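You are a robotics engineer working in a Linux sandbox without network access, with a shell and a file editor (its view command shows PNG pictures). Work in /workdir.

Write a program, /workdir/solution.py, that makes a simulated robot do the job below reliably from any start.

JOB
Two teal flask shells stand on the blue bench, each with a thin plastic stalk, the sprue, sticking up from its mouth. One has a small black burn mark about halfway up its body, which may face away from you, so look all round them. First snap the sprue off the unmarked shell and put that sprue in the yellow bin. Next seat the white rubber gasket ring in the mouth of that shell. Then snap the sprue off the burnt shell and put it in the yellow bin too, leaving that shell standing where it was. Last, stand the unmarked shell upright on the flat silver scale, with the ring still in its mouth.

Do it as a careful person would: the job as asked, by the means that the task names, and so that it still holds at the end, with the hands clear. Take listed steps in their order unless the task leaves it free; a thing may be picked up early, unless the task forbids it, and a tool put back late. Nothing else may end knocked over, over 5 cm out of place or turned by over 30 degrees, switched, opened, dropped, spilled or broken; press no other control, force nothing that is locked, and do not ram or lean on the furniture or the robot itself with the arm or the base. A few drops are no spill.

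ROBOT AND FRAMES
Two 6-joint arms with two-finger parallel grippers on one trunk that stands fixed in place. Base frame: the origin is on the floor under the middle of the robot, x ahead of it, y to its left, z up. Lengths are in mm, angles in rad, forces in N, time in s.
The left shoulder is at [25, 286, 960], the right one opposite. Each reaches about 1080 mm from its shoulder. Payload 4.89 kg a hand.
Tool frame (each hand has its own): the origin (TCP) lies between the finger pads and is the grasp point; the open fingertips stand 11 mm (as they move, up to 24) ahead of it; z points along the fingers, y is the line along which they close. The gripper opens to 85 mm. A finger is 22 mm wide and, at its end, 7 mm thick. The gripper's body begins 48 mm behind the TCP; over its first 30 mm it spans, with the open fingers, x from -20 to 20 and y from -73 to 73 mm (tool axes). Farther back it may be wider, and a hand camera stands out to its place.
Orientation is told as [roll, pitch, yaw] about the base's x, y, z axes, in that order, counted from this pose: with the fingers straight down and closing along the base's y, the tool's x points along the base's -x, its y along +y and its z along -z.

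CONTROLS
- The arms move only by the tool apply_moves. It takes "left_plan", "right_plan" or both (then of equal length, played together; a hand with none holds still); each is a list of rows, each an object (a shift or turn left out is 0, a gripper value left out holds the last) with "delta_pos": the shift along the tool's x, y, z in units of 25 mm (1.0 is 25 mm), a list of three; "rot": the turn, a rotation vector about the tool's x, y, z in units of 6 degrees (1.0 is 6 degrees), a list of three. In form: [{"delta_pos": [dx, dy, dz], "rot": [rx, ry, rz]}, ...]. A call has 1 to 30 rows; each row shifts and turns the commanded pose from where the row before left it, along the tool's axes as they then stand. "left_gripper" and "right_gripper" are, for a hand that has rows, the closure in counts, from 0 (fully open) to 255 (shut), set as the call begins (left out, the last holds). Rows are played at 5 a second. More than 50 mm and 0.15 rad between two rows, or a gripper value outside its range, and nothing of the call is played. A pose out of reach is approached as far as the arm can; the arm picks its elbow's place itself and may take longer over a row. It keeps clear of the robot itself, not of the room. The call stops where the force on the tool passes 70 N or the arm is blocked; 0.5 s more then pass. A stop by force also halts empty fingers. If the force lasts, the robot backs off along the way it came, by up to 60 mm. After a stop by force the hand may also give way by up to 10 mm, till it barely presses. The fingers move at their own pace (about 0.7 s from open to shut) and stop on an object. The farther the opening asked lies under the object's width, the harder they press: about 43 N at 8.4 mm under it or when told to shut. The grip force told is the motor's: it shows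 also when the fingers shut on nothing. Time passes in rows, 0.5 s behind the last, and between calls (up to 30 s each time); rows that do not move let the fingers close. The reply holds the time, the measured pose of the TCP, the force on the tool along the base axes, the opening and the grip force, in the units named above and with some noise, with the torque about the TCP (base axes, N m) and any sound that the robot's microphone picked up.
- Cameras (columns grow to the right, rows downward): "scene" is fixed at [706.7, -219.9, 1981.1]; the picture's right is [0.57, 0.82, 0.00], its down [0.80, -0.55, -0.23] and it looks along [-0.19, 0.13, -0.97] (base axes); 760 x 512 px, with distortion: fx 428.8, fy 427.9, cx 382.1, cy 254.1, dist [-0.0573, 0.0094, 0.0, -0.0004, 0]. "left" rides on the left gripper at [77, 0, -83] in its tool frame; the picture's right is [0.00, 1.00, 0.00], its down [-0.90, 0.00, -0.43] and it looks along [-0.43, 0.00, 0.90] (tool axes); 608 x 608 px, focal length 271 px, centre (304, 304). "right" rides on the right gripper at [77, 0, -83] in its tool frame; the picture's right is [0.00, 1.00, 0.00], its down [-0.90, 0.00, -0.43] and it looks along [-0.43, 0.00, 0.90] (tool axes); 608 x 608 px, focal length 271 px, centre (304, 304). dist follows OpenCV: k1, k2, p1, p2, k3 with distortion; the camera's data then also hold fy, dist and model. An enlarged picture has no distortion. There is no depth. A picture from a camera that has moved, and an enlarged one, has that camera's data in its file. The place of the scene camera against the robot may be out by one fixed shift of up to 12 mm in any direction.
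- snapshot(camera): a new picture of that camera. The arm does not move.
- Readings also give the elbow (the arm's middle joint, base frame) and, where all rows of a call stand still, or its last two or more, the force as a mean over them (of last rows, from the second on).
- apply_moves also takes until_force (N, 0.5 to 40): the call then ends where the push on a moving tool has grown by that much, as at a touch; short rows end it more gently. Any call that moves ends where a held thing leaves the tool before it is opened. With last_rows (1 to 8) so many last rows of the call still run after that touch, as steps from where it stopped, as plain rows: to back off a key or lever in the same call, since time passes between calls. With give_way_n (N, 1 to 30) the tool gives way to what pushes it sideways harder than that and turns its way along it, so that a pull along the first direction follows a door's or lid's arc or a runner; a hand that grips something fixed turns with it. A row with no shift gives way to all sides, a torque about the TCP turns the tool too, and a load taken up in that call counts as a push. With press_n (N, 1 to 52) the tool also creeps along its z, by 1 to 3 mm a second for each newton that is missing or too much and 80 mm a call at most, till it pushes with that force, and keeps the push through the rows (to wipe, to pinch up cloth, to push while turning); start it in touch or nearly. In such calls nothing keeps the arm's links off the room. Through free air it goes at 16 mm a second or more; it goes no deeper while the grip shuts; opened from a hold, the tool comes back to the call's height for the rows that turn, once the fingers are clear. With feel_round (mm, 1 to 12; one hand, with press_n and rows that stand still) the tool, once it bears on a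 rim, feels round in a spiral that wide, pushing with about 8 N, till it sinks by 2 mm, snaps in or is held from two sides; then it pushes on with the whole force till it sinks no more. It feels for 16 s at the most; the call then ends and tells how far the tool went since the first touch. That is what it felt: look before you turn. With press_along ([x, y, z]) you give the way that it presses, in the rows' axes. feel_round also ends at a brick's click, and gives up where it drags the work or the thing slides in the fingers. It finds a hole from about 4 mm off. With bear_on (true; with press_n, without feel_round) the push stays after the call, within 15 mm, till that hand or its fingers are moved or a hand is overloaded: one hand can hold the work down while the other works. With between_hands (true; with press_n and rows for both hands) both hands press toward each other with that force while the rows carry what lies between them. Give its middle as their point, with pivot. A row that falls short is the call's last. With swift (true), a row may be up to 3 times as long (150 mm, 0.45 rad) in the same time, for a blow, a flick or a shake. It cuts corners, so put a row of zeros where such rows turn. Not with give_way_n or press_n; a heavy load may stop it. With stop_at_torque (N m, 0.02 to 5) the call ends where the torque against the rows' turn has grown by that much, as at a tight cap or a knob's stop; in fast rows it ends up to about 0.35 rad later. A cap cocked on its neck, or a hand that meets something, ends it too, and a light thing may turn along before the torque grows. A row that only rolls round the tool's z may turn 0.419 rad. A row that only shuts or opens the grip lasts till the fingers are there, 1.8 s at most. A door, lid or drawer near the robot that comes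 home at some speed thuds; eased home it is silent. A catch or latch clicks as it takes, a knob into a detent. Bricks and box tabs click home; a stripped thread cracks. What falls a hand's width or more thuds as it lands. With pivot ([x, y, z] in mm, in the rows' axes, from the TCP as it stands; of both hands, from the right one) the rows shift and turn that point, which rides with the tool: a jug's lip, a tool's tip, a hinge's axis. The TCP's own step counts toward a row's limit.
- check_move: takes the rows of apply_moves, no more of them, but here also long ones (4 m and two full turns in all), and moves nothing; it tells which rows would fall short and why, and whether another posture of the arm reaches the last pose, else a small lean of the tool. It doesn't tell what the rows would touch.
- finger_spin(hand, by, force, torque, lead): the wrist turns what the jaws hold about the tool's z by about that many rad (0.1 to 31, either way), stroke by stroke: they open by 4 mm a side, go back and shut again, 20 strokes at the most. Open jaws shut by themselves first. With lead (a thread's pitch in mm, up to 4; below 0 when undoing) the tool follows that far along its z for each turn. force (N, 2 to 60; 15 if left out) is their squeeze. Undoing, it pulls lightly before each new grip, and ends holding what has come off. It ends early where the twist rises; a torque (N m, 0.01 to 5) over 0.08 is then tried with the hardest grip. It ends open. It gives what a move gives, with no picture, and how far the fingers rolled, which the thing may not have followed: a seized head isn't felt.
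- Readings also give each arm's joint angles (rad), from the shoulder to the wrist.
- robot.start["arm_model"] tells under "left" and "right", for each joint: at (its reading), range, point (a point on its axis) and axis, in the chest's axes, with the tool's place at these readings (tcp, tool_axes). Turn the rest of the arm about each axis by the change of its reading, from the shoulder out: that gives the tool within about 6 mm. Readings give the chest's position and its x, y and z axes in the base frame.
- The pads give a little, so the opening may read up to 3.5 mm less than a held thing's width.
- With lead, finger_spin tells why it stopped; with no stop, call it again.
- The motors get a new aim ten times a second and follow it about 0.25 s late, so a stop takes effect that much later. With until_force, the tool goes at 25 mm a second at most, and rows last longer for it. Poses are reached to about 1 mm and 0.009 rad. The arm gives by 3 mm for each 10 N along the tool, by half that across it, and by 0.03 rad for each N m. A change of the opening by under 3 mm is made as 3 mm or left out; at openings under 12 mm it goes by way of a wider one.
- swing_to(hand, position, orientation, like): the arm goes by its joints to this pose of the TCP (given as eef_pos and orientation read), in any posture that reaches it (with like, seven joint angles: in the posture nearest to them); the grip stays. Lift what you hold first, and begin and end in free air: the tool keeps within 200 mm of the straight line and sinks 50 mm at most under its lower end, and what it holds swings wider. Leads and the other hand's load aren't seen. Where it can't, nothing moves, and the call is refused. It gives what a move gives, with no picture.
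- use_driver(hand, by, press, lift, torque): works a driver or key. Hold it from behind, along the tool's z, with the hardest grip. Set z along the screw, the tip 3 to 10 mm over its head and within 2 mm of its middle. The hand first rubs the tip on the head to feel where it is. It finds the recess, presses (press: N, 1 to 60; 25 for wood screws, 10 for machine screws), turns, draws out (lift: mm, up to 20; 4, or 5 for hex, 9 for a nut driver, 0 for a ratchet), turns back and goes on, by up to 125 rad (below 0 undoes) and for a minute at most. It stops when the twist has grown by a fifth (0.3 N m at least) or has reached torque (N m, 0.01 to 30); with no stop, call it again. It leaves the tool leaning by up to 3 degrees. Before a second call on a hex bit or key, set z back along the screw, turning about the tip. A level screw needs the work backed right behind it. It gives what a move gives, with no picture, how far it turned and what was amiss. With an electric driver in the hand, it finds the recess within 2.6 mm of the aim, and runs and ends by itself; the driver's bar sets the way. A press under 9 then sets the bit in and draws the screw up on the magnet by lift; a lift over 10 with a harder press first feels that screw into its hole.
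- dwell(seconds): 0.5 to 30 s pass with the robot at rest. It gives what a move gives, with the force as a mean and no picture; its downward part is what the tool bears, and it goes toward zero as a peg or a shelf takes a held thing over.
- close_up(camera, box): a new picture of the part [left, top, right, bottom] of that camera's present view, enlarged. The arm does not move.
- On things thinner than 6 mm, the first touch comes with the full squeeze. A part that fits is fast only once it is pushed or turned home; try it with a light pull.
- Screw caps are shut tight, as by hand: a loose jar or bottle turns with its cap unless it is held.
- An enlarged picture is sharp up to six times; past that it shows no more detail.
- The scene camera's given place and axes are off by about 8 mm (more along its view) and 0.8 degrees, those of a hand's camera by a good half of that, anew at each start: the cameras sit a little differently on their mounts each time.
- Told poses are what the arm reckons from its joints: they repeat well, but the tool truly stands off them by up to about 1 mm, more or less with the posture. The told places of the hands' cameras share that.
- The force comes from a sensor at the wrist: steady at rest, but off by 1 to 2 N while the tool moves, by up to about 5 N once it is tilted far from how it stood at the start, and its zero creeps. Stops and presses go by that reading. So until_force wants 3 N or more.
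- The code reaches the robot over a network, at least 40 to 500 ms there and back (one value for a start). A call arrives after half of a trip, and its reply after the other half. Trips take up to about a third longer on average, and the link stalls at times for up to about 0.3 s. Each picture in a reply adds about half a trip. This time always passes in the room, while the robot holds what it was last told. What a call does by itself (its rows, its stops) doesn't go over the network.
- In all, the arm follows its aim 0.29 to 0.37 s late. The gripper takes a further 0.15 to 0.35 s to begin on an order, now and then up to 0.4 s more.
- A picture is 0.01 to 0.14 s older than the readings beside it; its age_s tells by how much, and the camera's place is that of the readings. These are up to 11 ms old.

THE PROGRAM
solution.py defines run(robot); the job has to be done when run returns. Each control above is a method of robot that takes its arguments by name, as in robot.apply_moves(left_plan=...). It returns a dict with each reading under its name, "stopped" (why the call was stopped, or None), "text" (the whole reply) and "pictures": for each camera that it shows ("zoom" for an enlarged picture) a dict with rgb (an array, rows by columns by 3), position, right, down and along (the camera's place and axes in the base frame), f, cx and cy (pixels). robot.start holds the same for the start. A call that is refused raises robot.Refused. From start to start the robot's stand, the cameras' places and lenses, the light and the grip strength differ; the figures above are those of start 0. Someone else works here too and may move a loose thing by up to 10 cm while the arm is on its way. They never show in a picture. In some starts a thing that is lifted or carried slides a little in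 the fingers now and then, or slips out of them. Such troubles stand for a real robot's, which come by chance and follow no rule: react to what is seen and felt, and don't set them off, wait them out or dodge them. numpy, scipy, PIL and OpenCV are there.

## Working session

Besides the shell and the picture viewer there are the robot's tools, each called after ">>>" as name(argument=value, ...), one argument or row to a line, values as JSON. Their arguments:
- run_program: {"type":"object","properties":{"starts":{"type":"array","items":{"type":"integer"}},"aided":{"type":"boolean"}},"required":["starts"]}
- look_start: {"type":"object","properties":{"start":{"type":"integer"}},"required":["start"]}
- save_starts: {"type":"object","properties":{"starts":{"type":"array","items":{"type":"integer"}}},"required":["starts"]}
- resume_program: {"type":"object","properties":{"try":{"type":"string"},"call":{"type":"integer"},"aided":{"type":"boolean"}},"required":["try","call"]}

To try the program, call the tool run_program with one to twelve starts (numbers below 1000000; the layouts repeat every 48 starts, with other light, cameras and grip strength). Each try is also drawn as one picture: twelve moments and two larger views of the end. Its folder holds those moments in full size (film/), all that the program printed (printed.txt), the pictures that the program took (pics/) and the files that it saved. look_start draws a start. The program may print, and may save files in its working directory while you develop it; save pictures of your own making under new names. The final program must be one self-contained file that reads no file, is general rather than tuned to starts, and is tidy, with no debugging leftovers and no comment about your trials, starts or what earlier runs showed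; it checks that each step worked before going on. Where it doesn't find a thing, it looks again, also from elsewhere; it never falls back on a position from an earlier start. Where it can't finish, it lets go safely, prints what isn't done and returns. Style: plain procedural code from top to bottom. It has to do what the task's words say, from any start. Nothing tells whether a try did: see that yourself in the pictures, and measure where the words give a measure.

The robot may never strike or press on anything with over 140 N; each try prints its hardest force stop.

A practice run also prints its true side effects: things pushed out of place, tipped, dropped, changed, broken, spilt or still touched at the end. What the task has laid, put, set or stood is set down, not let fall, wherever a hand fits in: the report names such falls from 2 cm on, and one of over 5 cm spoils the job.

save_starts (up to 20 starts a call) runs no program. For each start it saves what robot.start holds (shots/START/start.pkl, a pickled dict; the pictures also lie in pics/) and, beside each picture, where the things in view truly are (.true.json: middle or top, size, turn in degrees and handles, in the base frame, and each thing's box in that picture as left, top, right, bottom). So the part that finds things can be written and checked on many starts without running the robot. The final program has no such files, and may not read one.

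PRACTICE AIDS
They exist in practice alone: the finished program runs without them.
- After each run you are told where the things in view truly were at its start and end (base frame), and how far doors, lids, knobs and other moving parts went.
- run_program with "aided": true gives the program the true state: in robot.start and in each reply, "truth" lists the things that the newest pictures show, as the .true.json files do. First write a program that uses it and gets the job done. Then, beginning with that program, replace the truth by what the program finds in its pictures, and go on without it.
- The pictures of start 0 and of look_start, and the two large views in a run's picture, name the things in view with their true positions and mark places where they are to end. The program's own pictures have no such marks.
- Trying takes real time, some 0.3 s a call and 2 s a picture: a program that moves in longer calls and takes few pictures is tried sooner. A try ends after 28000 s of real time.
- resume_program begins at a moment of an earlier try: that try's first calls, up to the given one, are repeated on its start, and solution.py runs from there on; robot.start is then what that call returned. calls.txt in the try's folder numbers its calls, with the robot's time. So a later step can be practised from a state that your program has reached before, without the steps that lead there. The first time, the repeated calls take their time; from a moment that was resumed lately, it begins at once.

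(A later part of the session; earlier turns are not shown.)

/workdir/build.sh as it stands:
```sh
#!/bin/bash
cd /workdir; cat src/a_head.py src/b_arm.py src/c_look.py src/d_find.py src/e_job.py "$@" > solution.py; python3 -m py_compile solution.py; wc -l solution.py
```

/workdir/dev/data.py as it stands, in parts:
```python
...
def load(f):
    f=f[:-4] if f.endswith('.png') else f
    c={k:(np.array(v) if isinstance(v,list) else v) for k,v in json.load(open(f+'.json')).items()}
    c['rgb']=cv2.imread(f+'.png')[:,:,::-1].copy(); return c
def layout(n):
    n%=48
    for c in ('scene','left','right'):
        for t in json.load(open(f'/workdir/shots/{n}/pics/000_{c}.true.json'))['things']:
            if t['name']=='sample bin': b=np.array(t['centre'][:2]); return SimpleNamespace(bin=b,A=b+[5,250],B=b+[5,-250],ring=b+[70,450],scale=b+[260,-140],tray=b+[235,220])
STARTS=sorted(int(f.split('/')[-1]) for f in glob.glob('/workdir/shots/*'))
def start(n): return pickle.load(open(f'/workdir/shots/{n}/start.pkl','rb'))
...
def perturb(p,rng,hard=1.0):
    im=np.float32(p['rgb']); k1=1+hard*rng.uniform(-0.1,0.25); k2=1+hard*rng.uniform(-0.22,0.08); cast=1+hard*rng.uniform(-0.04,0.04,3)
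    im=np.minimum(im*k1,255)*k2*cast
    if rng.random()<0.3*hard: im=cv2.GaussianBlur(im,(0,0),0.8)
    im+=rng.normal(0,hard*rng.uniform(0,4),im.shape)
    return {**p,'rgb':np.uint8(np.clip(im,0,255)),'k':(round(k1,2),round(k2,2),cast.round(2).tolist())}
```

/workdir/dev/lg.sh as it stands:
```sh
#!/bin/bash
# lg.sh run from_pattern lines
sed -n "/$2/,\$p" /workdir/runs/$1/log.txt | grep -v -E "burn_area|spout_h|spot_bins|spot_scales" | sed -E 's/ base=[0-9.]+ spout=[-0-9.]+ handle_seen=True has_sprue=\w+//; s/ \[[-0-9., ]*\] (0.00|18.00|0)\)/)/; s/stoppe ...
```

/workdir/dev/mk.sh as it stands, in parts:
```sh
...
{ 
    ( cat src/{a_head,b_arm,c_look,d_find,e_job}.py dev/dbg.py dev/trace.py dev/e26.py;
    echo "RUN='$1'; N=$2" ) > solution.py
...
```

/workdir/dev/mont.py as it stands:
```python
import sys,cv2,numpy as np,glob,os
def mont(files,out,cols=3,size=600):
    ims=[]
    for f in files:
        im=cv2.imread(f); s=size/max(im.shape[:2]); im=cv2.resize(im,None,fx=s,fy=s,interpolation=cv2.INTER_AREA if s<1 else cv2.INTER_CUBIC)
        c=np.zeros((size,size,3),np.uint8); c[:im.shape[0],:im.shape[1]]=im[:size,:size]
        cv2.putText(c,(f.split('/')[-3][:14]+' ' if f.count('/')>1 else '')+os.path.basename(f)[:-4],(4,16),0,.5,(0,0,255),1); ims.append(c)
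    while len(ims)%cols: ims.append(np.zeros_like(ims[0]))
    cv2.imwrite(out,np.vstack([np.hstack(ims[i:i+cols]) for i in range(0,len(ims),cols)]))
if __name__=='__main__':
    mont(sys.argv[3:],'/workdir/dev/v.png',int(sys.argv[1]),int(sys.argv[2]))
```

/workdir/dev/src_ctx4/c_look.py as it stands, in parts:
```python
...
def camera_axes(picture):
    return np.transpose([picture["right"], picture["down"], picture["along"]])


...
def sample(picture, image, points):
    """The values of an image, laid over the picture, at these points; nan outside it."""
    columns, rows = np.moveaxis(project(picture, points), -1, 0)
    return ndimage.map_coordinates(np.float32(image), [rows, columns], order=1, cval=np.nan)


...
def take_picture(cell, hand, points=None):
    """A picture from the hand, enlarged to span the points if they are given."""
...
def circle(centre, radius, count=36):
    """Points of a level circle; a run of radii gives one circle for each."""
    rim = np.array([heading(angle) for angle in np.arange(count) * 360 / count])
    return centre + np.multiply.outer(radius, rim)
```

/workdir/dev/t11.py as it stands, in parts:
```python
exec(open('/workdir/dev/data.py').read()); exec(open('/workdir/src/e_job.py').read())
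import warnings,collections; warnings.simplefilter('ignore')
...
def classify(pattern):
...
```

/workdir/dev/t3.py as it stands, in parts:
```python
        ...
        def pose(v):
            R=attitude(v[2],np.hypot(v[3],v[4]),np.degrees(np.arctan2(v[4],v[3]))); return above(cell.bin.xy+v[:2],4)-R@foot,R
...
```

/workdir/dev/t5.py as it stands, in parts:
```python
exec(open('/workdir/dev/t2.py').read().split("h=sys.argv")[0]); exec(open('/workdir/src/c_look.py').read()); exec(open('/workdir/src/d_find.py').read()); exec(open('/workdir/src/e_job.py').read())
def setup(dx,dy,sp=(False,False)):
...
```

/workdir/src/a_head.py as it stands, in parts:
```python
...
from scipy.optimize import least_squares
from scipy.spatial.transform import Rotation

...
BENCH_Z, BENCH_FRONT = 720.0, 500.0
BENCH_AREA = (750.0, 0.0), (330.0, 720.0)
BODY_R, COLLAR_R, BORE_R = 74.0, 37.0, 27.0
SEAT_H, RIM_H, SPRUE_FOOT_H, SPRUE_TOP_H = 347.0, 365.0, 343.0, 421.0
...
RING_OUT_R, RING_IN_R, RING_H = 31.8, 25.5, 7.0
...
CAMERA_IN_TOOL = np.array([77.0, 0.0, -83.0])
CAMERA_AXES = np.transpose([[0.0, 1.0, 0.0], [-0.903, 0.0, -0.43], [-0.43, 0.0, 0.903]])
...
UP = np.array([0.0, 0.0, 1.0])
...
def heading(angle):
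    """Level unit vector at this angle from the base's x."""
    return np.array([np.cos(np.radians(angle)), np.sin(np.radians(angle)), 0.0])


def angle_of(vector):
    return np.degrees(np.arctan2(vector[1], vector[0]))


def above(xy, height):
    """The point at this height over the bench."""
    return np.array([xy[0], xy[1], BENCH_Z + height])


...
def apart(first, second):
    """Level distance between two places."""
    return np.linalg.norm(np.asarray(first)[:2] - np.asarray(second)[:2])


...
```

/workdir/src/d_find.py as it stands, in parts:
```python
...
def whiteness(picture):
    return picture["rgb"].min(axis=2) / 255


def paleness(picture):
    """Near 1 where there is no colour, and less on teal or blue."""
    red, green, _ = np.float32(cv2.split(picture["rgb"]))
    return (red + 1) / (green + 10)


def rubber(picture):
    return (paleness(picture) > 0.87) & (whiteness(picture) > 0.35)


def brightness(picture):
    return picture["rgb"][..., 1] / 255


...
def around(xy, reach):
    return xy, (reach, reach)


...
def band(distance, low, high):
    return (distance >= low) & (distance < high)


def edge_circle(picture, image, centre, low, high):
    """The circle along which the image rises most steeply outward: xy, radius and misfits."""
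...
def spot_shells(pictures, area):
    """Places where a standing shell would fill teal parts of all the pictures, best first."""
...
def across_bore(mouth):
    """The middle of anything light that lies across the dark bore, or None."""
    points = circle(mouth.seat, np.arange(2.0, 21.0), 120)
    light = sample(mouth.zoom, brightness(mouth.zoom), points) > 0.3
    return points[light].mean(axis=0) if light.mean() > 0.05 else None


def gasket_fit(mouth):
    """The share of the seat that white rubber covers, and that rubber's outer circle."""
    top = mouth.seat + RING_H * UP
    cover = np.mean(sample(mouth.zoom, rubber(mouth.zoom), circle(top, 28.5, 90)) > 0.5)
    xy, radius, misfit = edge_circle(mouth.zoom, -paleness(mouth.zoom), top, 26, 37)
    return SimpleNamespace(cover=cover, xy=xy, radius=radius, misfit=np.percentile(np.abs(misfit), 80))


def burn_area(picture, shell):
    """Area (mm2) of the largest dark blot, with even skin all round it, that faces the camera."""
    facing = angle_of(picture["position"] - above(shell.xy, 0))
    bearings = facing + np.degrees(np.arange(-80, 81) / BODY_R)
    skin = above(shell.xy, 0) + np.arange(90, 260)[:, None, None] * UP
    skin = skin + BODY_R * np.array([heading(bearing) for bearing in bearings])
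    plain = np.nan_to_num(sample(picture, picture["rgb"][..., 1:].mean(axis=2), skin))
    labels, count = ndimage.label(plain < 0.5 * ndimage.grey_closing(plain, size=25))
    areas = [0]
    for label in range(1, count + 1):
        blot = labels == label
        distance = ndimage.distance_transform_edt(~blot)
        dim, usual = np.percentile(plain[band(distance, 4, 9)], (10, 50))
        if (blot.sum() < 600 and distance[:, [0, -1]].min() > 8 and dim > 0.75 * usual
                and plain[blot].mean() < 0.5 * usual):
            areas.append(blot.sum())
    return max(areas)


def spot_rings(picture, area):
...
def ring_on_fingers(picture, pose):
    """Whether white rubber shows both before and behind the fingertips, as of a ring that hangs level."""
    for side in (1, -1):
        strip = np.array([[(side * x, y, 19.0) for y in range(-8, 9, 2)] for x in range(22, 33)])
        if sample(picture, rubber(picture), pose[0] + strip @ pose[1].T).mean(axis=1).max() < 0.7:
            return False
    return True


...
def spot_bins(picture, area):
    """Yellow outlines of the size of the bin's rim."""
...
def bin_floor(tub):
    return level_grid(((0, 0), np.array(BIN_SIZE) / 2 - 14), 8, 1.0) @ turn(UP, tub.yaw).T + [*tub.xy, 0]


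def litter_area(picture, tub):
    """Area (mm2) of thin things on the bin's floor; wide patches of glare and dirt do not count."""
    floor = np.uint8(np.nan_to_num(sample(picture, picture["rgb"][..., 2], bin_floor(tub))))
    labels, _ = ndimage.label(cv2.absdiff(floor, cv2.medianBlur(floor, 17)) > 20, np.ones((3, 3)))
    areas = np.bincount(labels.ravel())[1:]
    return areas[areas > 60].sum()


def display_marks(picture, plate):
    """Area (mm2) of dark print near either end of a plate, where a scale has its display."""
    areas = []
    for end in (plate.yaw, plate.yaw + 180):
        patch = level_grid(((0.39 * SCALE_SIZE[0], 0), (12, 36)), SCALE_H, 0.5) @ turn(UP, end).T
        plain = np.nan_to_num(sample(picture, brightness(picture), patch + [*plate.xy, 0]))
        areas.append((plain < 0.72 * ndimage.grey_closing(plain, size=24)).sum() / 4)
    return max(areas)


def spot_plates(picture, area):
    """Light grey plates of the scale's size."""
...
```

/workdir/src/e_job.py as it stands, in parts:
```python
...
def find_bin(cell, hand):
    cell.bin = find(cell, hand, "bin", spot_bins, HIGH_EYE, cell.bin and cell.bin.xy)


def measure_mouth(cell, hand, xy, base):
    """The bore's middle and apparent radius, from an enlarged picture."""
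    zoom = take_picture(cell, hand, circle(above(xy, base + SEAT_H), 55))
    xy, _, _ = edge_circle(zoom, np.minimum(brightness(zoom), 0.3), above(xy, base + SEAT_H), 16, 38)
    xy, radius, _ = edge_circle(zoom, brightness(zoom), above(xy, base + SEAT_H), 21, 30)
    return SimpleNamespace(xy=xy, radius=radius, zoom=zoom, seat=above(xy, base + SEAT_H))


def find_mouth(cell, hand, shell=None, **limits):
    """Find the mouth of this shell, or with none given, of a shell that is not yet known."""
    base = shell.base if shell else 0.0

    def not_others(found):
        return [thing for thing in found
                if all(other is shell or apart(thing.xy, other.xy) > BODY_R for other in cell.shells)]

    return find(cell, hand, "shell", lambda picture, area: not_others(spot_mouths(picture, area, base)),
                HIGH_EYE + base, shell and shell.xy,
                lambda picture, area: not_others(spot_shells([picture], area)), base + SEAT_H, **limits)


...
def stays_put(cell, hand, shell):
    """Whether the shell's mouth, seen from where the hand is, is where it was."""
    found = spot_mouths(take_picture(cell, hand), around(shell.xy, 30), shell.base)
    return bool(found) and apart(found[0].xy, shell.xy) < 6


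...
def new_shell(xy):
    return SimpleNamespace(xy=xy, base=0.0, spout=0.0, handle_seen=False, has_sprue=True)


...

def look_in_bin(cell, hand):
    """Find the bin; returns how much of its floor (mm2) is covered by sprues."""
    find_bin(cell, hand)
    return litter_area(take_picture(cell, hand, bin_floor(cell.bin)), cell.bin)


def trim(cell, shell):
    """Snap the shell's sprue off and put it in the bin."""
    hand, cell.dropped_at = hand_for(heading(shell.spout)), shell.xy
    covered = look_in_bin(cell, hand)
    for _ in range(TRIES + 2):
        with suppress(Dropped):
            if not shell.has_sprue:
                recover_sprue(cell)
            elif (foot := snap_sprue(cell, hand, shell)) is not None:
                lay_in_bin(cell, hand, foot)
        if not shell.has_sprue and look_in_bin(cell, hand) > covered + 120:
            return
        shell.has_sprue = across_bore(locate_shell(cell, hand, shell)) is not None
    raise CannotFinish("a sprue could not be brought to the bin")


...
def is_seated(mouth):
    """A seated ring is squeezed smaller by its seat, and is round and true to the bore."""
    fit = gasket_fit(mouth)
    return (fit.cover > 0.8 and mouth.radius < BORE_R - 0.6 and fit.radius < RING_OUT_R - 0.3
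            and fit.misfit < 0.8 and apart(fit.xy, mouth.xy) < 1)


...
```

```bash
cd /workdir && cat > dev/t14.py <<'E'
exec(open('/workdir/dev/data.py').read())
res=[]; keep=[]
for j in sorted(sum([glob.glob(f'runs/{p}/pics/*_left.json') for p in ('02[5-9]*','03*','04*','050*')],[])):
    c=json.load(open(j)); R=camera_axes(c)@CAMERA_AXES.T; tcp=np.array(c['position'])-R@CAMERA_IN_TOOL; h=tcp[2]-BENCH_Z
    if R[2,2]>-0.995 or min(abs(h-58),abs(h-SEAT_H-60))>4: continue
    p0=load(j[:-5]); out=[]
    for s in range(3):
        p=perturb(p0,np.random.default_rng(len(res)*10+s)) if s else p0
        row=[ring_on_fingers(p,(tcp,R))]
        for side in (1,-1):
            strip=tcp+np.array([[(side*x,y,19.0) for y in range(-8,9,2)] for x in range(22,33)])@R.T
            W=np.median(sample(p,whiteness(p),strip),axis=1); P=np.median(sample(p,paleness(p),strip),axis=1)
            k=(np.minimum(P-0.87,W-0.35)).argmax(); row+=[P[k],W[k]]
        out.append(row)
    res.append((j[5:-5],h,np.array(out,float)))
a=np.array([x[2] for x in res]); yes=a[:,0,0]>0
print(len(a),yes.sum(),'flips',(a[:,1:,0]!=a[:,:1,0]).sum())
print('held',np.percentile(a[yes][:,0,1:],[0,5,50],axis=0),'pert',np.percentile(a[yes][:,1:,1:].reshape(-1,4),[0,5,50],axis=0))
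for f,h,x in res:
    if not x[0,0]: print(f,round(h),x[0])
E
python3 dev/t14.py
```

```text
199 90 flips 4
held [[0.93 0.54 0.92 0.49]
 [0.93 0.6  0.93 0.57]
 [0.95 0.87 0.96 0.82]] pert [[0.87 0.47 0.89 0.42]
 [0.9  0.58 0.9  0.53]
 [0.96 0.81 0.97 0.78]]
026_start13/pics/115_left 58 [0.   0.7  0.18 0.86 0.34]
026_start13/pics/121_left 407 [0.   0.63 0.09 0.93 0.76]
030_start27/pics/106_left 58 [0.   0.76 0.21 0.97 0.84]
030_start27/pics/114_left 406 [0.   0.53 0.06 0.97 0.92]
030_start33/pics/111_left 56 [0.   0.98 0.93 0.84 0.23]
030_start33/pics/117_left 405 [0.   0.97 0.77 0.8  0.32]
031_start30/pics/129_left 407 [0.   0.46 0.06 0.89 0.92]
031_start30/pics/165_left 408 [0.   0.36 0.04 0.89 0.86]
031_start30/pics/175_left 410 [0.   0.58 0.15 0.85 0.87]
032_start30/pics/129_left 408 [0.   0.63 0.21 0.89 0.84]
032_start30/pics/130_left 408 [0.   0.63 0.22 0.92 0.88]
032_start30/pics/140_left 408 [0.   0.69 0.08 0.89 0.3 ]
032_start30/pics/167_left 408 [0.   0.4  0.05 0.87 0.89]
032_start30/pics/168_left 408 [0.   0.37 0.05 0.86 0.88]
032_start30/pics/202_left 408 [0.   0.41 0.05 0.94 0.92]
032_start30/pics/203_left 408 [0.   0.41 0.05 0.9  0.89]
032_start30/pics/237_left 408 [0.   0.44 0.06 0.9  0.87]
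032_start30/pics/238_left 408 [0.   0.41 0.05 0.91 0.88]
032_start30/pics/269_left 408 [0.   0.62 0.22 0.86 0.62]
032_start30/pics/270_left 408 [0.   0.63 0.23 0.86 0.62]
032_start30/pics/298_left 409 [0.   0.46 0.09 0.91 0.92]
032_start30/pics/299_left 409 [0.   0.52 0.11 0.93 0.96]
033_start30/pics/132_left 410 [0.   0.43 0.04 0.88 0.86]
033_start30/pics/184_left 403 [0.   0.34 0.05 1.08 0.28]
033_start30/pics/185_left 403 [0.   0.31 0.04 1.09 0.26]
033_start30/pics/194_left 403 [0.   0.37 0.06 1.05 0.41]
033_start30/pics/195_left 403 [0.   0.38 0.06 1.04 0.42]
033_start30/pics/203_left 403 [0.   0.39 0.06 0.83 0.24]
034_start30/pics/128_left 410 [0.   0.41 0.04 0.86 0.77]
034_start30/pics/129_left 410 [0.   0.47 0.05 0.89 0.86]
034_start30/pics/137_left 407 [0.   0.81 0.3  0.92 0.16]
034_start30/pics/163_left 409 [0.   0.41 0.06 0.9  0.9 ]
034_start30/pics/164_left 409 [0.   0.4  0.05 0.88 0.84]
034_start30/pics/195_left 409 [0.   0.44 0.05 0.89 0.92]
034_start30/pics/196_left 409 [0.   0.47 0.06 0.91 0.94]
034_start30/pics/203_left 407 [0.   0.95 0.86 0.88 0.59]
034_start30/pics/231_left 410 [0.   0.41 0.06 0.9  0.87]
034_start30/pics/232_left 410 [0.   0.4  0.06 0.89 0.87]
034_start30/pics/239_left 408 [0.   0.42 0.06 0.81 0.19]
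034_start30/pics/267_left 409 [0.   0.43 0.06 0.88 0.89]
034_start30/pics/268_left 409 [0.   0.43 0.04 0.91 0.94]
034_start30/pics/274_left 409 [0.   0.68 0.23 0.83 0.68]
034_start30/pics/297_left 409 [0.   0.38 0.04 0.88 0.84]
034_start30/pics/298_left 409 [0.   0.39 0.05 0.89 0.86]
034_start30/pics/304_left 409 [0.   0.6  0.07 0.92 0.37]
034_start30/pics/331_left 408 [0.   0.62 0.22 0.88 0.69]
034_start30/pics/332_left 408 [0.   0.63 0.24 0.89 0.69]
034_start30/pics/372_left 409 [0.   0.63 0.23 0.9  0.88]
034_start30/pics/373_left 408 [0.   0.63 0.24 0.89 0.89]
034_start30/pics/381_left 406 [0.   0.6  0.19 0.89 0.87]
034_start30/pics/382_left 406 [0.   0.6  0.2  0.92 0.94]
034_start30/pics/388_left 406 [0.   0.72 0.22 0.86 0.62]
034_start30/pics/389_left 406 [0.   0.69 0.21 0.89 0.66]
034_start30/pics/404_left 411 [0.   0.33 0.03 0.91 0.32]
037_start30/pics/115_left 61 [0.   0.95 0.89 0.81 0.17]
038_start30/pics/133_left 405 [0.   0.96 0.98 0.91 0.94]
038_start30/pics/168_left 407 [0.   0.58 0.12 0.91 0.94]
039_start30/pics/115_left 60 [0.   0.95 0.9  0.76 0.18]
039_start30/pics/119_left 60 [0.   0.95 0.9  0.78 0.18]
039_start30/pics/123_left 59 [0.   0.83 0.2  0.81 0.23]
039_start30/pics/131_left 59 [0.   0.92 0.82 0.76 0.18]
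039_start30/pics/135_left 60 [0.   0.95 0.8  0.76 0.19]
039_start30/pics/139_left 59 [0.   0.81 0.21 0.79 0.22]
039_start30/pics/148_left 60 [0.   0.95 0.85 0.77 0.19]
039_start30/pics/151_left 60 [0.   0.93 0.81 0.74 0.17]
039_start30/pics/156_left 59 [0.   0.78 0.19 0.79 0.22]
039_start30/pics/164_left 60 [0.   0.92 0.75 0.7  0.18]
039_start30/pics/167_left 59 [0.   0.95 0.88 0.73 0.19]
039_start30/pics/172_left 59 [0.   0.96 0.95 0.8  0.23]
039_start30/pics/183_left 58 [0.   0.95 0.85 0.78 0.14]
040_start30/pics/115_left 60 [0.   0.95 0.89 0.76 0.18]
041_start30/pics/117_left 60 [0.   0.93 0.73 0.73 0.16]
043_start30/pics/115_left 59 [0.   0.95 0.88 0.73 0.18]
043_start30/pics/117_left 60 [0.   0.93 0.69 0.7  0.16]
043_start30/pics/122_left 60 [0.   0.75 0.18 0.78 0.2 ]
043_start30/pics/130_left 59 [0.   0.95 0.9  0.74 0.19]
043_start30/pics/132_left 60 [0.   0.93 0.85 0.72 0.18]
043_start30/pics/137_left 59 [0.   0.75 0.17 0.78 0.2 ]
043_start30/pics/146_left 59 [0.   0.93 0.7  0.72 0.16]
043_start30/pics/148_left 59 [0.   0.95 0.87 0.76 0.17]
043_start30/pics/153_left 59 [0.   0.83 0.18 0.81 0.22]
043_start30/pics/163_left 59 [0.   0.95 0.9  0.79 0.16]
043_start30/pics/165_left 58 [0.   0.94 0.87 0.7  0.16]
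043_start30/pics/170_left 59 [0.   0.78 0.2  0.81 0.22]
043_start30/pics/180_left 60 [0.   0.92 0.65 0.7  0.15]
043_start30/pics/182_left 59 [0.   0.95 0.85 0.71 0.17]
043_start30/pics/186_left 60 [0.   0.8  0.18 0.8  0.21]
043_start30/pics/194_left 59 [0.   0.93 0.84 0.72 0.15]
043_start30/pics/196_left 59 [0.   0.95 0.89 0.73 0.17]
043_start30/pics/201_left 59 [0.   0.83 0.19 0.78 0.2 ]
043_start30/pics/209_left 59 [0.   0.92 0.81 0.69 0.16]
043_start30/pics/211_left 60 [0.   0.92 0.63 0.72 0.16]
043_start30/pics/215_left 60 [0.   0.83 0.2  0.8  0.21]
043_start30/pics/224_left 60 [0.   0.92 0.81 0.72 0.16]
043_start30/pics/226_left 60 [0.   0.92 0.83 0.72 0.16]
043_start30/pics/230_left 59 [0.   0.82 0.2  0.8  0.21]
043_start30/pics/240_left 58 [0.   0.92 0.81 0.7  0.14]
043_start30/pics/242_left 59 [0.   0.96 0.88 0.69 0.17]
043_start30/pics/246_left 58 [0.   0.95 0.72 0.79 0.19]
043_start30/pics/256_left 55 [0.   0.81 0.2  0.77 0.19]
043_start30/pics/266_left 55 [0.   0.78 0.19 0.78 0.19]
043_start30/pics/275_left 54 [0.   0.77 0.2  0.79 0.2 ]
043_start30/pics/285_left 55 [0.   0.81 0.19 0.79 0.2 ]
043_start30/pics/295_left 56 [0.   0.83 0.19 0.79 0.19]
044_start30/pics/195_left 406 [0.   0.31 0.04 0.92 0.49]
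044_start30/pics/206_left 403 [0.   0.36 0.03 0.93 0.52]
045_start30/pics/166_left 407 [0.   0.31 0.05 0.89 0.38]
045_start30/pics/202_left 408 [0.   0.32 0.05 0.93 0.56]
045_start30/pics/203_left 408 [0.   0.31 0.05 0.93 0.53]
```

```bash
cd /workdir && python3 - <<'E'
import pickle,numpy as np
r=pickle.load(open('dev/res_burn.pkl','rb'))
for it,x,k in r:
    if it[2]=='A' and x.max()>7: print(it,x[:,0],k)
E
```

```text
('runs/026_start17/pics/019_zoom', array([635., 200.]), 'A') [8. 8. 8.] [(1.1, 0.98), (1.18, 0.96)]
('runs/026_start19/pics/019_zoom', array([635., 150.]), 'A') [53. 54. 47.] [(1.19, 0.95), (1.11, 0.93)]
```

```bash
cd /workdir && grep -E "burn_area|calibrate|look_round" runs/026_start19/log.txt | cut -c1-20,85-130 | head -30; python3 dev/mont.py 2 600 runs/026_start19/pics/019_zoom.png runs/026_start17/pics/019_zoom.png
```

```text
  14.9 c8 calibrate(as_sprue=True}) -> None
  23.7 c11 burn_areaas_sprue=True}) -> 0
  27.0 c13 burn_areaas_sprue=True}) -> 0
  30.3 c15 burn_areaas_sprue=True}) -> 27
  33.6 c17 burn_areaas_sprue=True}) -> 0
  33.6 c17 look_roun has_sprue=True} 45) -> 27
  52.6 c27 calibratee has_sprue=True}) -> None
  61.4 c30 burn_areahas_sprue=True}) -> 0
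  64.6 c32 burn_areahas_sprue=True}) -> 60
  68.1 c34 burn_areahas_sprue=True}) -> 0
  71.6 c36 burn_areahas_sprue=True}) -> 0
  71.6 c36 look_rounue has_sprue=True} 45) -> 60
```

View /workdir/dev/v.png

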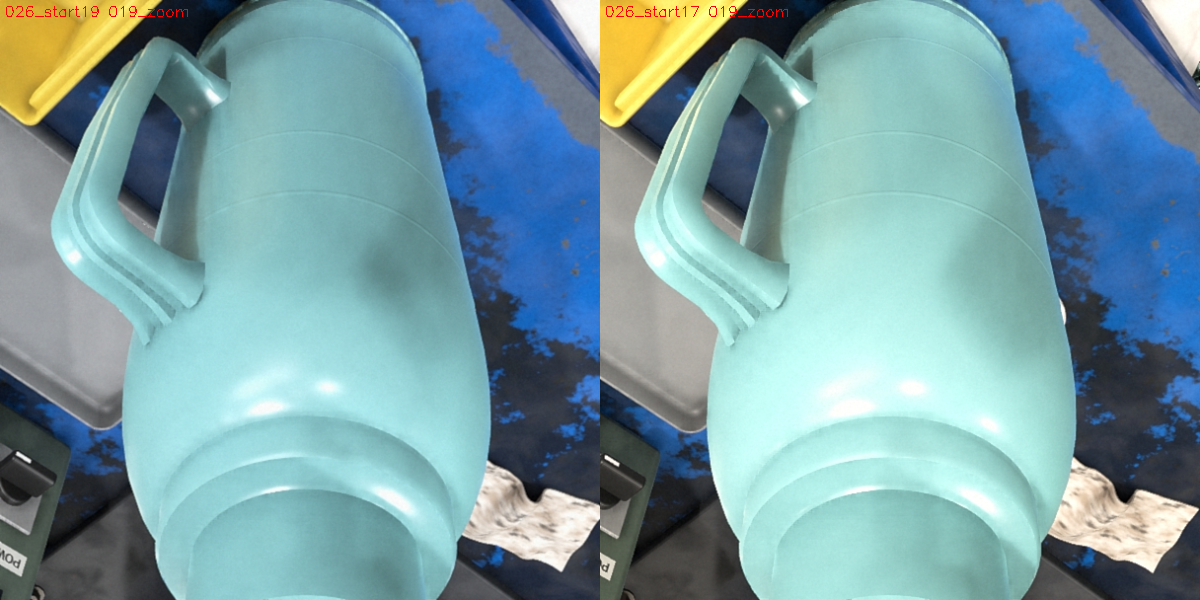

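```bash
cd /workdir && cat > dev/t15.py <<'E'
import sys; sys.argv=['x']
exec(open('/workdir/dev/t11.py').read().split("if __name__")[0])
def blots(picture, shell):
    facing = angle_of(picture["position"] - above(shell.xy, 0))
    bearings = facing + np.degrees(np.arange(-80, 81) / BODY_R)
    skin = above(shell.xy, 0) + np.arange(90, 260)[:, None, None] * UP
    skin = skin + BODY_R * np.array([heading(bearing) for bearing in bearings])
    plain = np.nan_to_num(sample(picture, picture["rgb"][..., 1:].mean(axis=2), skin))
    labels, count = ndimage.label(plain < 0.5 * ndimage.grey_closing(plain, size=25))
    out=[]
    for label in range(1, count + 1):
        blot = labels == label
        distance = ndimage.distance_transform_edt(~blot)
        dim, usual = np.percentile(plain[band(distance, 4, 9)], (10, 50))
        if (5<blot.sum() < 600 and distance[:, [0, -1]].min() > 8 and dim > 0.6 * usual and plain[blot].mean() < 0.5 * usual):
            i,j=ndimage.center_of_mass(blot)
            out.append((blot.sum(),90+i,bearings[int(j)]%360,plain[blot].mean()/usual,plain[blot].min()/usual,dim/usual))
    return out
def one(a):
    i,(f,xy,nm)=a; p0=load(f); out=[]
    for s in range(3):
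        rng=np.random.default_rng(i*10+s)
        p=perturb(p0,rng) if s else p0
        out+=[(nm=='B',*b) for b in blots(p,new_shell(xy+(rng.normal(0,2,2) if s else 0)))]
    return out
items=classify(['021*','02[5-9]*','030*','036*','050*'])['burn']
with Pool(2) as P: a=np.array(sum(P.map(one,list(enumerate(items))),[]))
true=(a[:,0]==1)&(np.abs(a[:,3]-270)>40)
print('true',true.sum()); print(np.percentile(a[true,1:],[0,5,50,95,100],axis=0).round(2))
print('false',(~true).sum()); print(np.percentile(a[~true,1:],[0,5,50,95,100],axis=0).round(2))
print(a[~true&(a[:,1]>14)&(a[:,6]>.72)].round(2)[:20])
E
python3 dev/t15.py
```

```text
true 245
[[  6.   165.83   1.26   0.24   0.1    0.63]
 [  6.   174.17 119.44   0.27   0.2    0.93]
 [ 51.   193.25 125.48   0.32   0.24   0.96]
 [ 66.   210.68 131.61   0.4    0.32   0.98]
 [ 72.   235.06 171.11   0.44   0.38   0.99]]
false 5
[[  8.    91.12  97.52   0.43   0.38   0.82]
 [ 10.4   91.77 129.71   0.44   0.38   0.83]
 [ 49.    94.64 259.54   0.46   0.42   0.88]
 [ 70.6  178.71 265.     0.49   0.42   0.89]
 [ 75.   199.45 266.14   0.5    0.42   0.89]]
[[  0.    20.   199.45  97.52   0.43   0.38   0.84]
 [  0.    53.    94.64 259.54   0.46   0.42   0.88]
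 [  0.    49.    94.35 260.43   0.46   0.42   0.89]
 [  0.    75.    95.73 258.49   0.46   0.4    0.88]]
```

```bash
cd /workdir && cp -r src dev/src_ctx5 && python3 - <<'E'
import re
def rep(s,a,b):
    assert s.count(a)==1,(a,s.count(a)); return s.replace(a,b)
s=open('src/d_find.py').read()
s=rep(s,'''def rubber(picture):
    return (paleness(picture) > 0.87) & (whiteness(picture) > 0.35)


''','')
s=rep(s,'''    light = sample(mouth.zoom, brightness(mouth.zoom), points) > 0.3
''','''    light = sample(mouth.zoom, brightness(mouth.zoom), points) > mouth.dark
''')
s=rep(s,'''    top = mouth.seat + RING_H * UP
    cover = np.mean(sample(mouth.zoom, rubber(mouth.zoom), circle(top, 28.5, 90)) > 0.5)
    xy, radius, misfit = edge_circle(mouth.zoom, -paleness(mouth.zoom), top, 26, 37)
''','''    top, pale = mouth.seat + RING_H * UP, paleness(mouth.zoom)
    collar = np.nanpercentile(sample(mouth.zoom, pale, circle(top, np.array([34.5, 36.0]), 90)), 25)
    cover = np.mean(sample(mouth.zoom, pale, circle(top, 28.0, 90)) > collar + 0.15)
    xy, radius, misfit = edge_circle(mouth.zoom, -pale, top, 26, 37)
''')
s=rep(s,'np.arange(90, 260)[:, None, None]','np.arange(105, 270)[:, None, None]')
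s=rep(s,'''        if (blot.sum() < 600 and distance[:, [0, -1]].min() > 8 and dim > 0.75 * usual
                and plain[blot].mean() < 0.5 * usual):
''','''        margin = min(distance[[0, -1]].min(), distance[:, [0, -1]].min())
        if blot.sum() < 600 and margin > 8 and dim > 0.75 * usual and plain[blot].mean() < 0.5 * usual:
''')
s=rep(s,'''    for side in (1, -1):
        strip = np.array([[(side * x, y, 19.0) for y in range(-8, 9, 2)] for x in range(22, 33)])
        if sample(picture, rubber(picture), pose[0]''','''    rubber = (paleness(picture) > 0.83) & (whiteness(picture) > 0.37)
    for side in (1, -1):
        strip = np.array([[(side * x, y, 19.0) for y in range(-8, 9, 2)] for x in range(22, 33)])
        if sample(picture, rubber, pose[0]''')
old=s[s.index('def litter_area'):s.index('def display_marks')]
s=rep(s,old,'''def litter(picture, tub):
    """Each mm2 of thin things on the bin's floor, as an offset from its middle; wide patches do not count."""
    floor = np.uint8(np.nan_to_num(sample(picture, picture["rgb"][..., 2], bin_floor(tub))))
    labels, _ = ndimage.label(cv2.absdiff(floor, cv2.medianBlur(floor, 17)) > 20, np.ones((3, 3)))
    return bin_floor(tub)[(labels > 0) & (np.bincount(labels.ravel())[labels] > 60)][:, :2] - tub.xy


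def new_litter(before, after):
    """Area (mm2) of the litter that lies where there was none."""
    return np.sum(KDTree(before).query(after)[0] > 4)


''')
open('src/d_find.py','w').write(s)
s=open('src/a_head.py').read()
s=rep(s,'from scipy.spatial.transform','from scipy.spatial import KDTree\nfrom scipy.spatial.transform')
open('src/a_head.py','w').write(s)
s=open('src/e_job.py').read()
old=s[s.index('def measure_mouth'):s.index('def find_mouth')]
s=rep(s,old,'''def measure_mouth(cell, hand, xy, base):
    """The bore's middle, its apparent radius and the brightness below which it is dark."""
    seat = above(xy, base + SEAT_H)
    zoom = take_picture(cell, hand, circle(seat, 55))
    dark = np.nanpercentile(sample(zoom, brightness(zoom), circle(seat, np.arange(2.0, 21.0))), 30) + 0.25
    xy, _, _ = edge_circle(zoom, np.minimum(brightness(zoom), dark), seat, 16, 38)
    xy, radius, _ = edge_circle(zoom, brightness(zoom), above(xy, base + SEAT_H), 21, 30)
    return SimpleNamespace(xy=xy, radius=radius, dark=dark, zoom=zoom, seat=above(xy, base + SEAT_H))


''')
s=rep(s,'around(shell.xy, 30), shell.base)','around(shell.xy, 60), shell.base)')
s=rep(s,'''    """Find the bin; returns how much of its floor (mm2) is covered by sprues."""
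    find_bin(cell, hand)
    return litter_area(''','''    """Find the bin; returns what lies on its floor."""
    find_bin(cell, hand)
    return litter(''')
s=rep(s,'covered = look_in_bin(cell, hand)','before = look_in_bin(cell, hand)')
s=rep(s,'look_in_bin(cell, hand) > covered + 120:','new_litter(before, look_in_bin(cell, hand)) > 150:')
s=rep(s,'fit.misfit < 0.8','fit.misfit < 0.9')
open('src/e_job.py','w').write(s)
s=open('dev/trace.py').read()
s=rep(s,' look_in_bin ',' new_litter ')
open('dev/trace.py','w').write(s)
E
cat > dev/t16.py <<'E'
import sys; sys.argv=['x']
exec(open('/workdir/dev/t11.py').read().split("if __name__")[0])
items=classify(['030*','036*','050*']); d=collections.defaultdict(list)
bins={f.rsplit('/',1)[0]+'/%03d'%(int(f.rsplit('/',1)[1][:3])+1):f for f,_ in items['bin']}
for f,xy in items['litter']:
    p=load(f); tub=spot_bins(load(bins[f[:-5]]),around(xy,300))[0]
    d[f.split('/')[1]].append([litter(q,tub) for q in (p,perturb(p,np.random.default_rng(len(d))))])
for k,v in d.items(): print(k,len(v[0][0]),[(int(new_litter(a[0],b[0])),int(new_litter(a[0],b[1]))) for a,b in zip(v,v[1:])])
print(new_litter(np.zeros((0,2)),np.ones((3,2))),new_litter(np.zeros((0,2)),np.ones((0,2))),new_litter(np.zeros((3,2)),np.ones((0,2))))
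E
python3 dev/t16.py
```

```text
Traceback (most recent call last):
  File "/workdir/dev/t16.py", line 6, in <module>
    p=load(f); tub=spot_bins(load(bins[f[:-5]]),around(xy,300))[0]
                                  ~~~~^^^^^^^^
KeyError: 'runs/050_start41/pics/177'
```

```bash
cd /workdir && sed -i "s/^    p=load(f); tub=/    if f[:-5] not in bins: continue\n    p=load(f); tub=/" dev/t16.py && python3 dev/t16.py
```

```text
030_start20 0 [(1464, 1529), (0, 0), (994, 1064)]
030_start22 0 [(1243, 1176), (0, 0), (664, 613)]
030_start24 0 [(1195, 1064), (0, 0), (895, 816)]
030_start26 0 [(1215, 1277), (0, 0), (561, 600)]
030_start27 0 [(1320, 1405), (0, 0), (554, 590)]
030_start29 0 [(1035, 1026), (0, 0), (875, 872)]
030_start30 0 [(699, 759)]
030_start31 0 [(1529, 1661), (64, 70), (843, 892)]
030_start32 0 [(1296, 1324), (0, 0), (711, 708)]
030_start33 0 [(1201, 1199), (0, 0), (589, 591)]
036_start30 0 [(825, 745), (0, 0), (498, 469)]
036_start34 61 [(1350, 1350)]
036_start35 0 [(1055, 1177), (38, 52), (640, 714)]
036_start36 0 [(1266, 1299), (0, 2), (681, 701)]
036_start37 0 [(1438, 1558), (0, 0), (909, 1079)]
036_start38 0 [(1321, 1318), (0, 0), (743, 744)]
050_start39 0 [(1333, 1310), (1, 1), (574, 567)]
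050_start40 0 [(978, 1026), (0, 0), (884, 902)]
050_start41 0 [(1410, 1458), (919, 984)]
050_start42 0 [(1473, 1399), (0, 0), (752, 722)]
050_start44 0 [(1410, 1539), (112, 141)]
3 0 0
```

```bash
cd /workdir && sed -i 's/look_in_bin(cell, hand)) > 150:/look_in_bin(cell, hand)) > 220:/' src/e_job.py && cat > dev/t17.py <<'E'
exec(open('/workdir/dev/data.py').read())
from multiprocessing import Pool
def one(a):
    n,s=a; L=layout(n); P=start(n)['pictures']; rng=np.random.default_rng(n*7+s)
    P={k:(perturb(p,rng) if s else p) for k,p in P.items()}
    g=spot_shells(list(P.values()),BENCH_AREA)
    e=[min([apart(x.xy,t) for x in g[:2]]+[999]) for t in (L.A,L.B)]
    def first(found,t,tol): return next((i for i,x in enumerate(found) if apart(x.xy,t)<tol),9)
    sc=P['scene']
    return n,s,max(e),min(x.score for x in g[:2]),g[2].score if len(g)>2 else 0,first(spot_bins(sc,BENCH_AREA),L.bin,70),first(spot_rings(sc,BENCH_AREA),L.ring,70),first(spot_plates(sc,BENCH_AREA),L.scale,70)
with Pool(2) as P: a=np.array(P.map(one,[(n,s) for n in STARTS for s in (0,1)]))
for s in (0,1):
    b=a[a[:,1]==s]; print(s,'err',np.percentile(b[:,2],[50,90,100]),'score',b[:,3].min(),'third',b[:,4].max(),[np.bincount(b[:,c].astype(int),minlength=10).tolist() for c in (5,6,7)])
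print(a[a[:,2]>40])
E
time python3 dev/t17.py; python3 dev/t11.py '030*,036*,050*' burn | tail -2
```

```text
0 err [12.84 22.6  42.72] score 0.4100366291128037 third 0.5467851430150409 [[56, 0, 0, 0, 0, 0, 0, 0, 0, 0], [56, 0, 0, 0, 0, 0, 0, 0, 0, 0], [56, 0, 0, 0, 0, 0, 0, 0, 0, 0]]
1 err [12.53 22.6  34.66] score 0.4283503410403504 third 0.4624918711974355 [[55, 1, 0, 0, 0, 0, 0, 0, 0, 0], [55, 0, 0, 0, 0, 0, 0, 0, 0, 1], [54, 2, 0, 0, 0, 0, 0, 0, 0, 0]]
[[44.    0.   42.72  0.49  0.    0.    0.    0.  ]]
   plain [[0.0, 0.0, 0.0, 63.58, 65.0]]
   pert [[0.0, 0.0, 0.0, 63.14, 66.0]]
real	0m58.899s
user	1m52.265s
sys	0m3.705s
```

```bash
cd /workdir && cat > dev/t18.py <<'E'
exec(open('/workdir/dev/data.py').read())
for n in STARTS:
    g=spot_shells(list(start(n)['pictures'].values()),BENCH_AREA)
    if len(g)>2: print(n,[(x.xy.round().tolist(),round(float(x.score),2)) for x in g])
E
python3 dev/t18.py; ./build.sh dev/trace.py
```

```text
3 [([636.0, 240.0], 0.75), ([636.0, -252.0], 0.72), ([708.0, -384.0], 0.36)]
5 [([600.0, -360.0], 0.72), ([600.0, 144.0], 0.71), ([1032.0, 24.0], 0.55), ([1068.0, 168.0], 0.44), ([672.0, -492.0], 0.41)]
7 [([648.0, 204.0], 0.78), ([648.0, -300.0], 0.76), ([720.0, -432.0], 0.39)]
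10 [([588.0, 144.0], 0.76), ([588.0, -360.0], 0.62), ([996.0, -36.0], 0.43), ([960.0, 108.0], 0.37)]
11 [([588.0, 204.0], 0.76), ([588.0, -300.0], 0.71), ([1020.0, 36.0], 0.45), ([1032.0, 192.0], 0.4)]
13 [([648.0, 252.0], 0.76), ([648.0, -252.0], 0.75), ([780.0, 324.0], 0.36)]
18 [([648.0, 252.0], 0.72), ([648.0, -252.0], 0.7), ([720.0, -384.0], 0.37)]
19 [([636.0, 156.0], 0.77), ([612.0, -336.0], 0.69), ([1080.0, 108.0], 0.36)]
21 [([576.0, 192.0], 0.76), ([576.0, -300.0], 0.7), ([660.0, -432.0], 0.37)]
26 [([576.0, 180.0], 0.74), ([576.0, -300.0], 0.68), ([648.0, -432.0], 0.43)]
27 [([636.0, 192.0], 0.78), ([636.0, -312.0], 0.76), ([708.0, 324.0], 0.36), ([744.0, -420.0], 0.35)]
30 [([576.0, 192.0], 0.76), ([576.0, -300.0], 0.65), ([708.0, 264.0], 0.37)]
32 [([636.0, 252.0], 0.78), ([624.0, -240.0], 0.66), ([1044.0, 204.0], 0.43), ([1080.0, 60.0], 0.41)]
35 [([636.0, 204.0], 0.73), ([636.0, -300.0], 0.72), ([708.0, -432.0], 0.35)]
40 [([624.0, 144.0], 0.72), ([624.0, -348.0], 0.66), ([1056.0, 132.0], 0.45), ([1080.0, -24.0], 0.43), ([804.0, 60.0], 0.39)]
1368 solution.py
```

```bash
cd /workdir && dev/lg.sh 050_start42 "plan_carry" 24 170
```

```text
 377.8 c195 plan_carry(right {xy=[634.6, 249.8]} [888.0, -) -> (([634.6, 249.8, 1073.0],M),(([634.6, 249.8, 1118.0],M),([654.2, 244.8, 1118.0],M),([673.9, 239.8, 1118.0],
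 383.6 c198 stays_put(right {xy=[634.6, 249.8]}) -> True
 394.8 c205 take_collar(right ([634.6, 249.8, 1073.0],M)) -> True
 407.0 c210 !! ['stopped in row 11 (right hand): the force on the tool change']
 412.3 c212 touch_down(right ([888.0, -140.4, 1081.0],M) 4) -> True at [888.5, -140.7, 1094.3]
 416.8 c215 carry_shell(right {xy=[888.6, -140.7]} [888.0, ) -> None
 421.0 c218 find(right shell 573.00 [888.6, -140.7] 365.00) -> {xy=[894.1, -131.2] yaw=0 score=0.34}
 421.0 c219 measure_mouth(right) -> {xy=[892.2, -131.5] radius=25.93}
 421.0 c219 gasket_fit({xy=[892.2, -131.5] radius=25.93}) -> {cover=1.00 xy=[892.2, -131.8] radius=30.64 misfit=0.28}
 421.0 c219 is_seated({xy=[892.2, -131.5] radius=25.93}) -> True
 421.0 c219 plan_carry(right {xy=[892.2, -131.5]} [888.0,) -> (([892.2, -131.5, 1091.0],M),(([892.2, -131.5, 1118.0],M),([891.9, -132.0, 1118.0],M),([891.7, -132.5, 1118.
 425.5 c222 stays_put(right {xy=[892.2, -131.5]}) -> True
 440.0 c231 take_collar(right ([892.2, -131.5, 1091.0],M)) -> True
 448.8 c236 !! ['stopped in row 12 (right hand): the force on the tool change']
 454.2 c238 touch_down(right ([888.0, -140.4, 1081.0],M) 4) -> True at [887.7, -140.8, 1092.2]
 459.2 c241 carry_shell(right {xy=[887.7, -140.7]} [888.0,) -> None
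 463.6 c244 find(right shell 573.00 [887.7, -140.7] 365.00) -> {xy=[890.2, -141.2] yaw=0 score=0.33}
 463.6 c245 measure_mouth(right) -> {xy=[888.6, -142.2] radius=25.76}
 463.6 c245 gasket_fit({xy=[888.6, -142.2] radius=25.76}) -> {cover=1.00 xy=[888.6, -142.4] radius=30.61 misfit=0.26}
 463.6 c245 is_seated({xy=[888.6, -142.2] radius=25.76}) -> True
```

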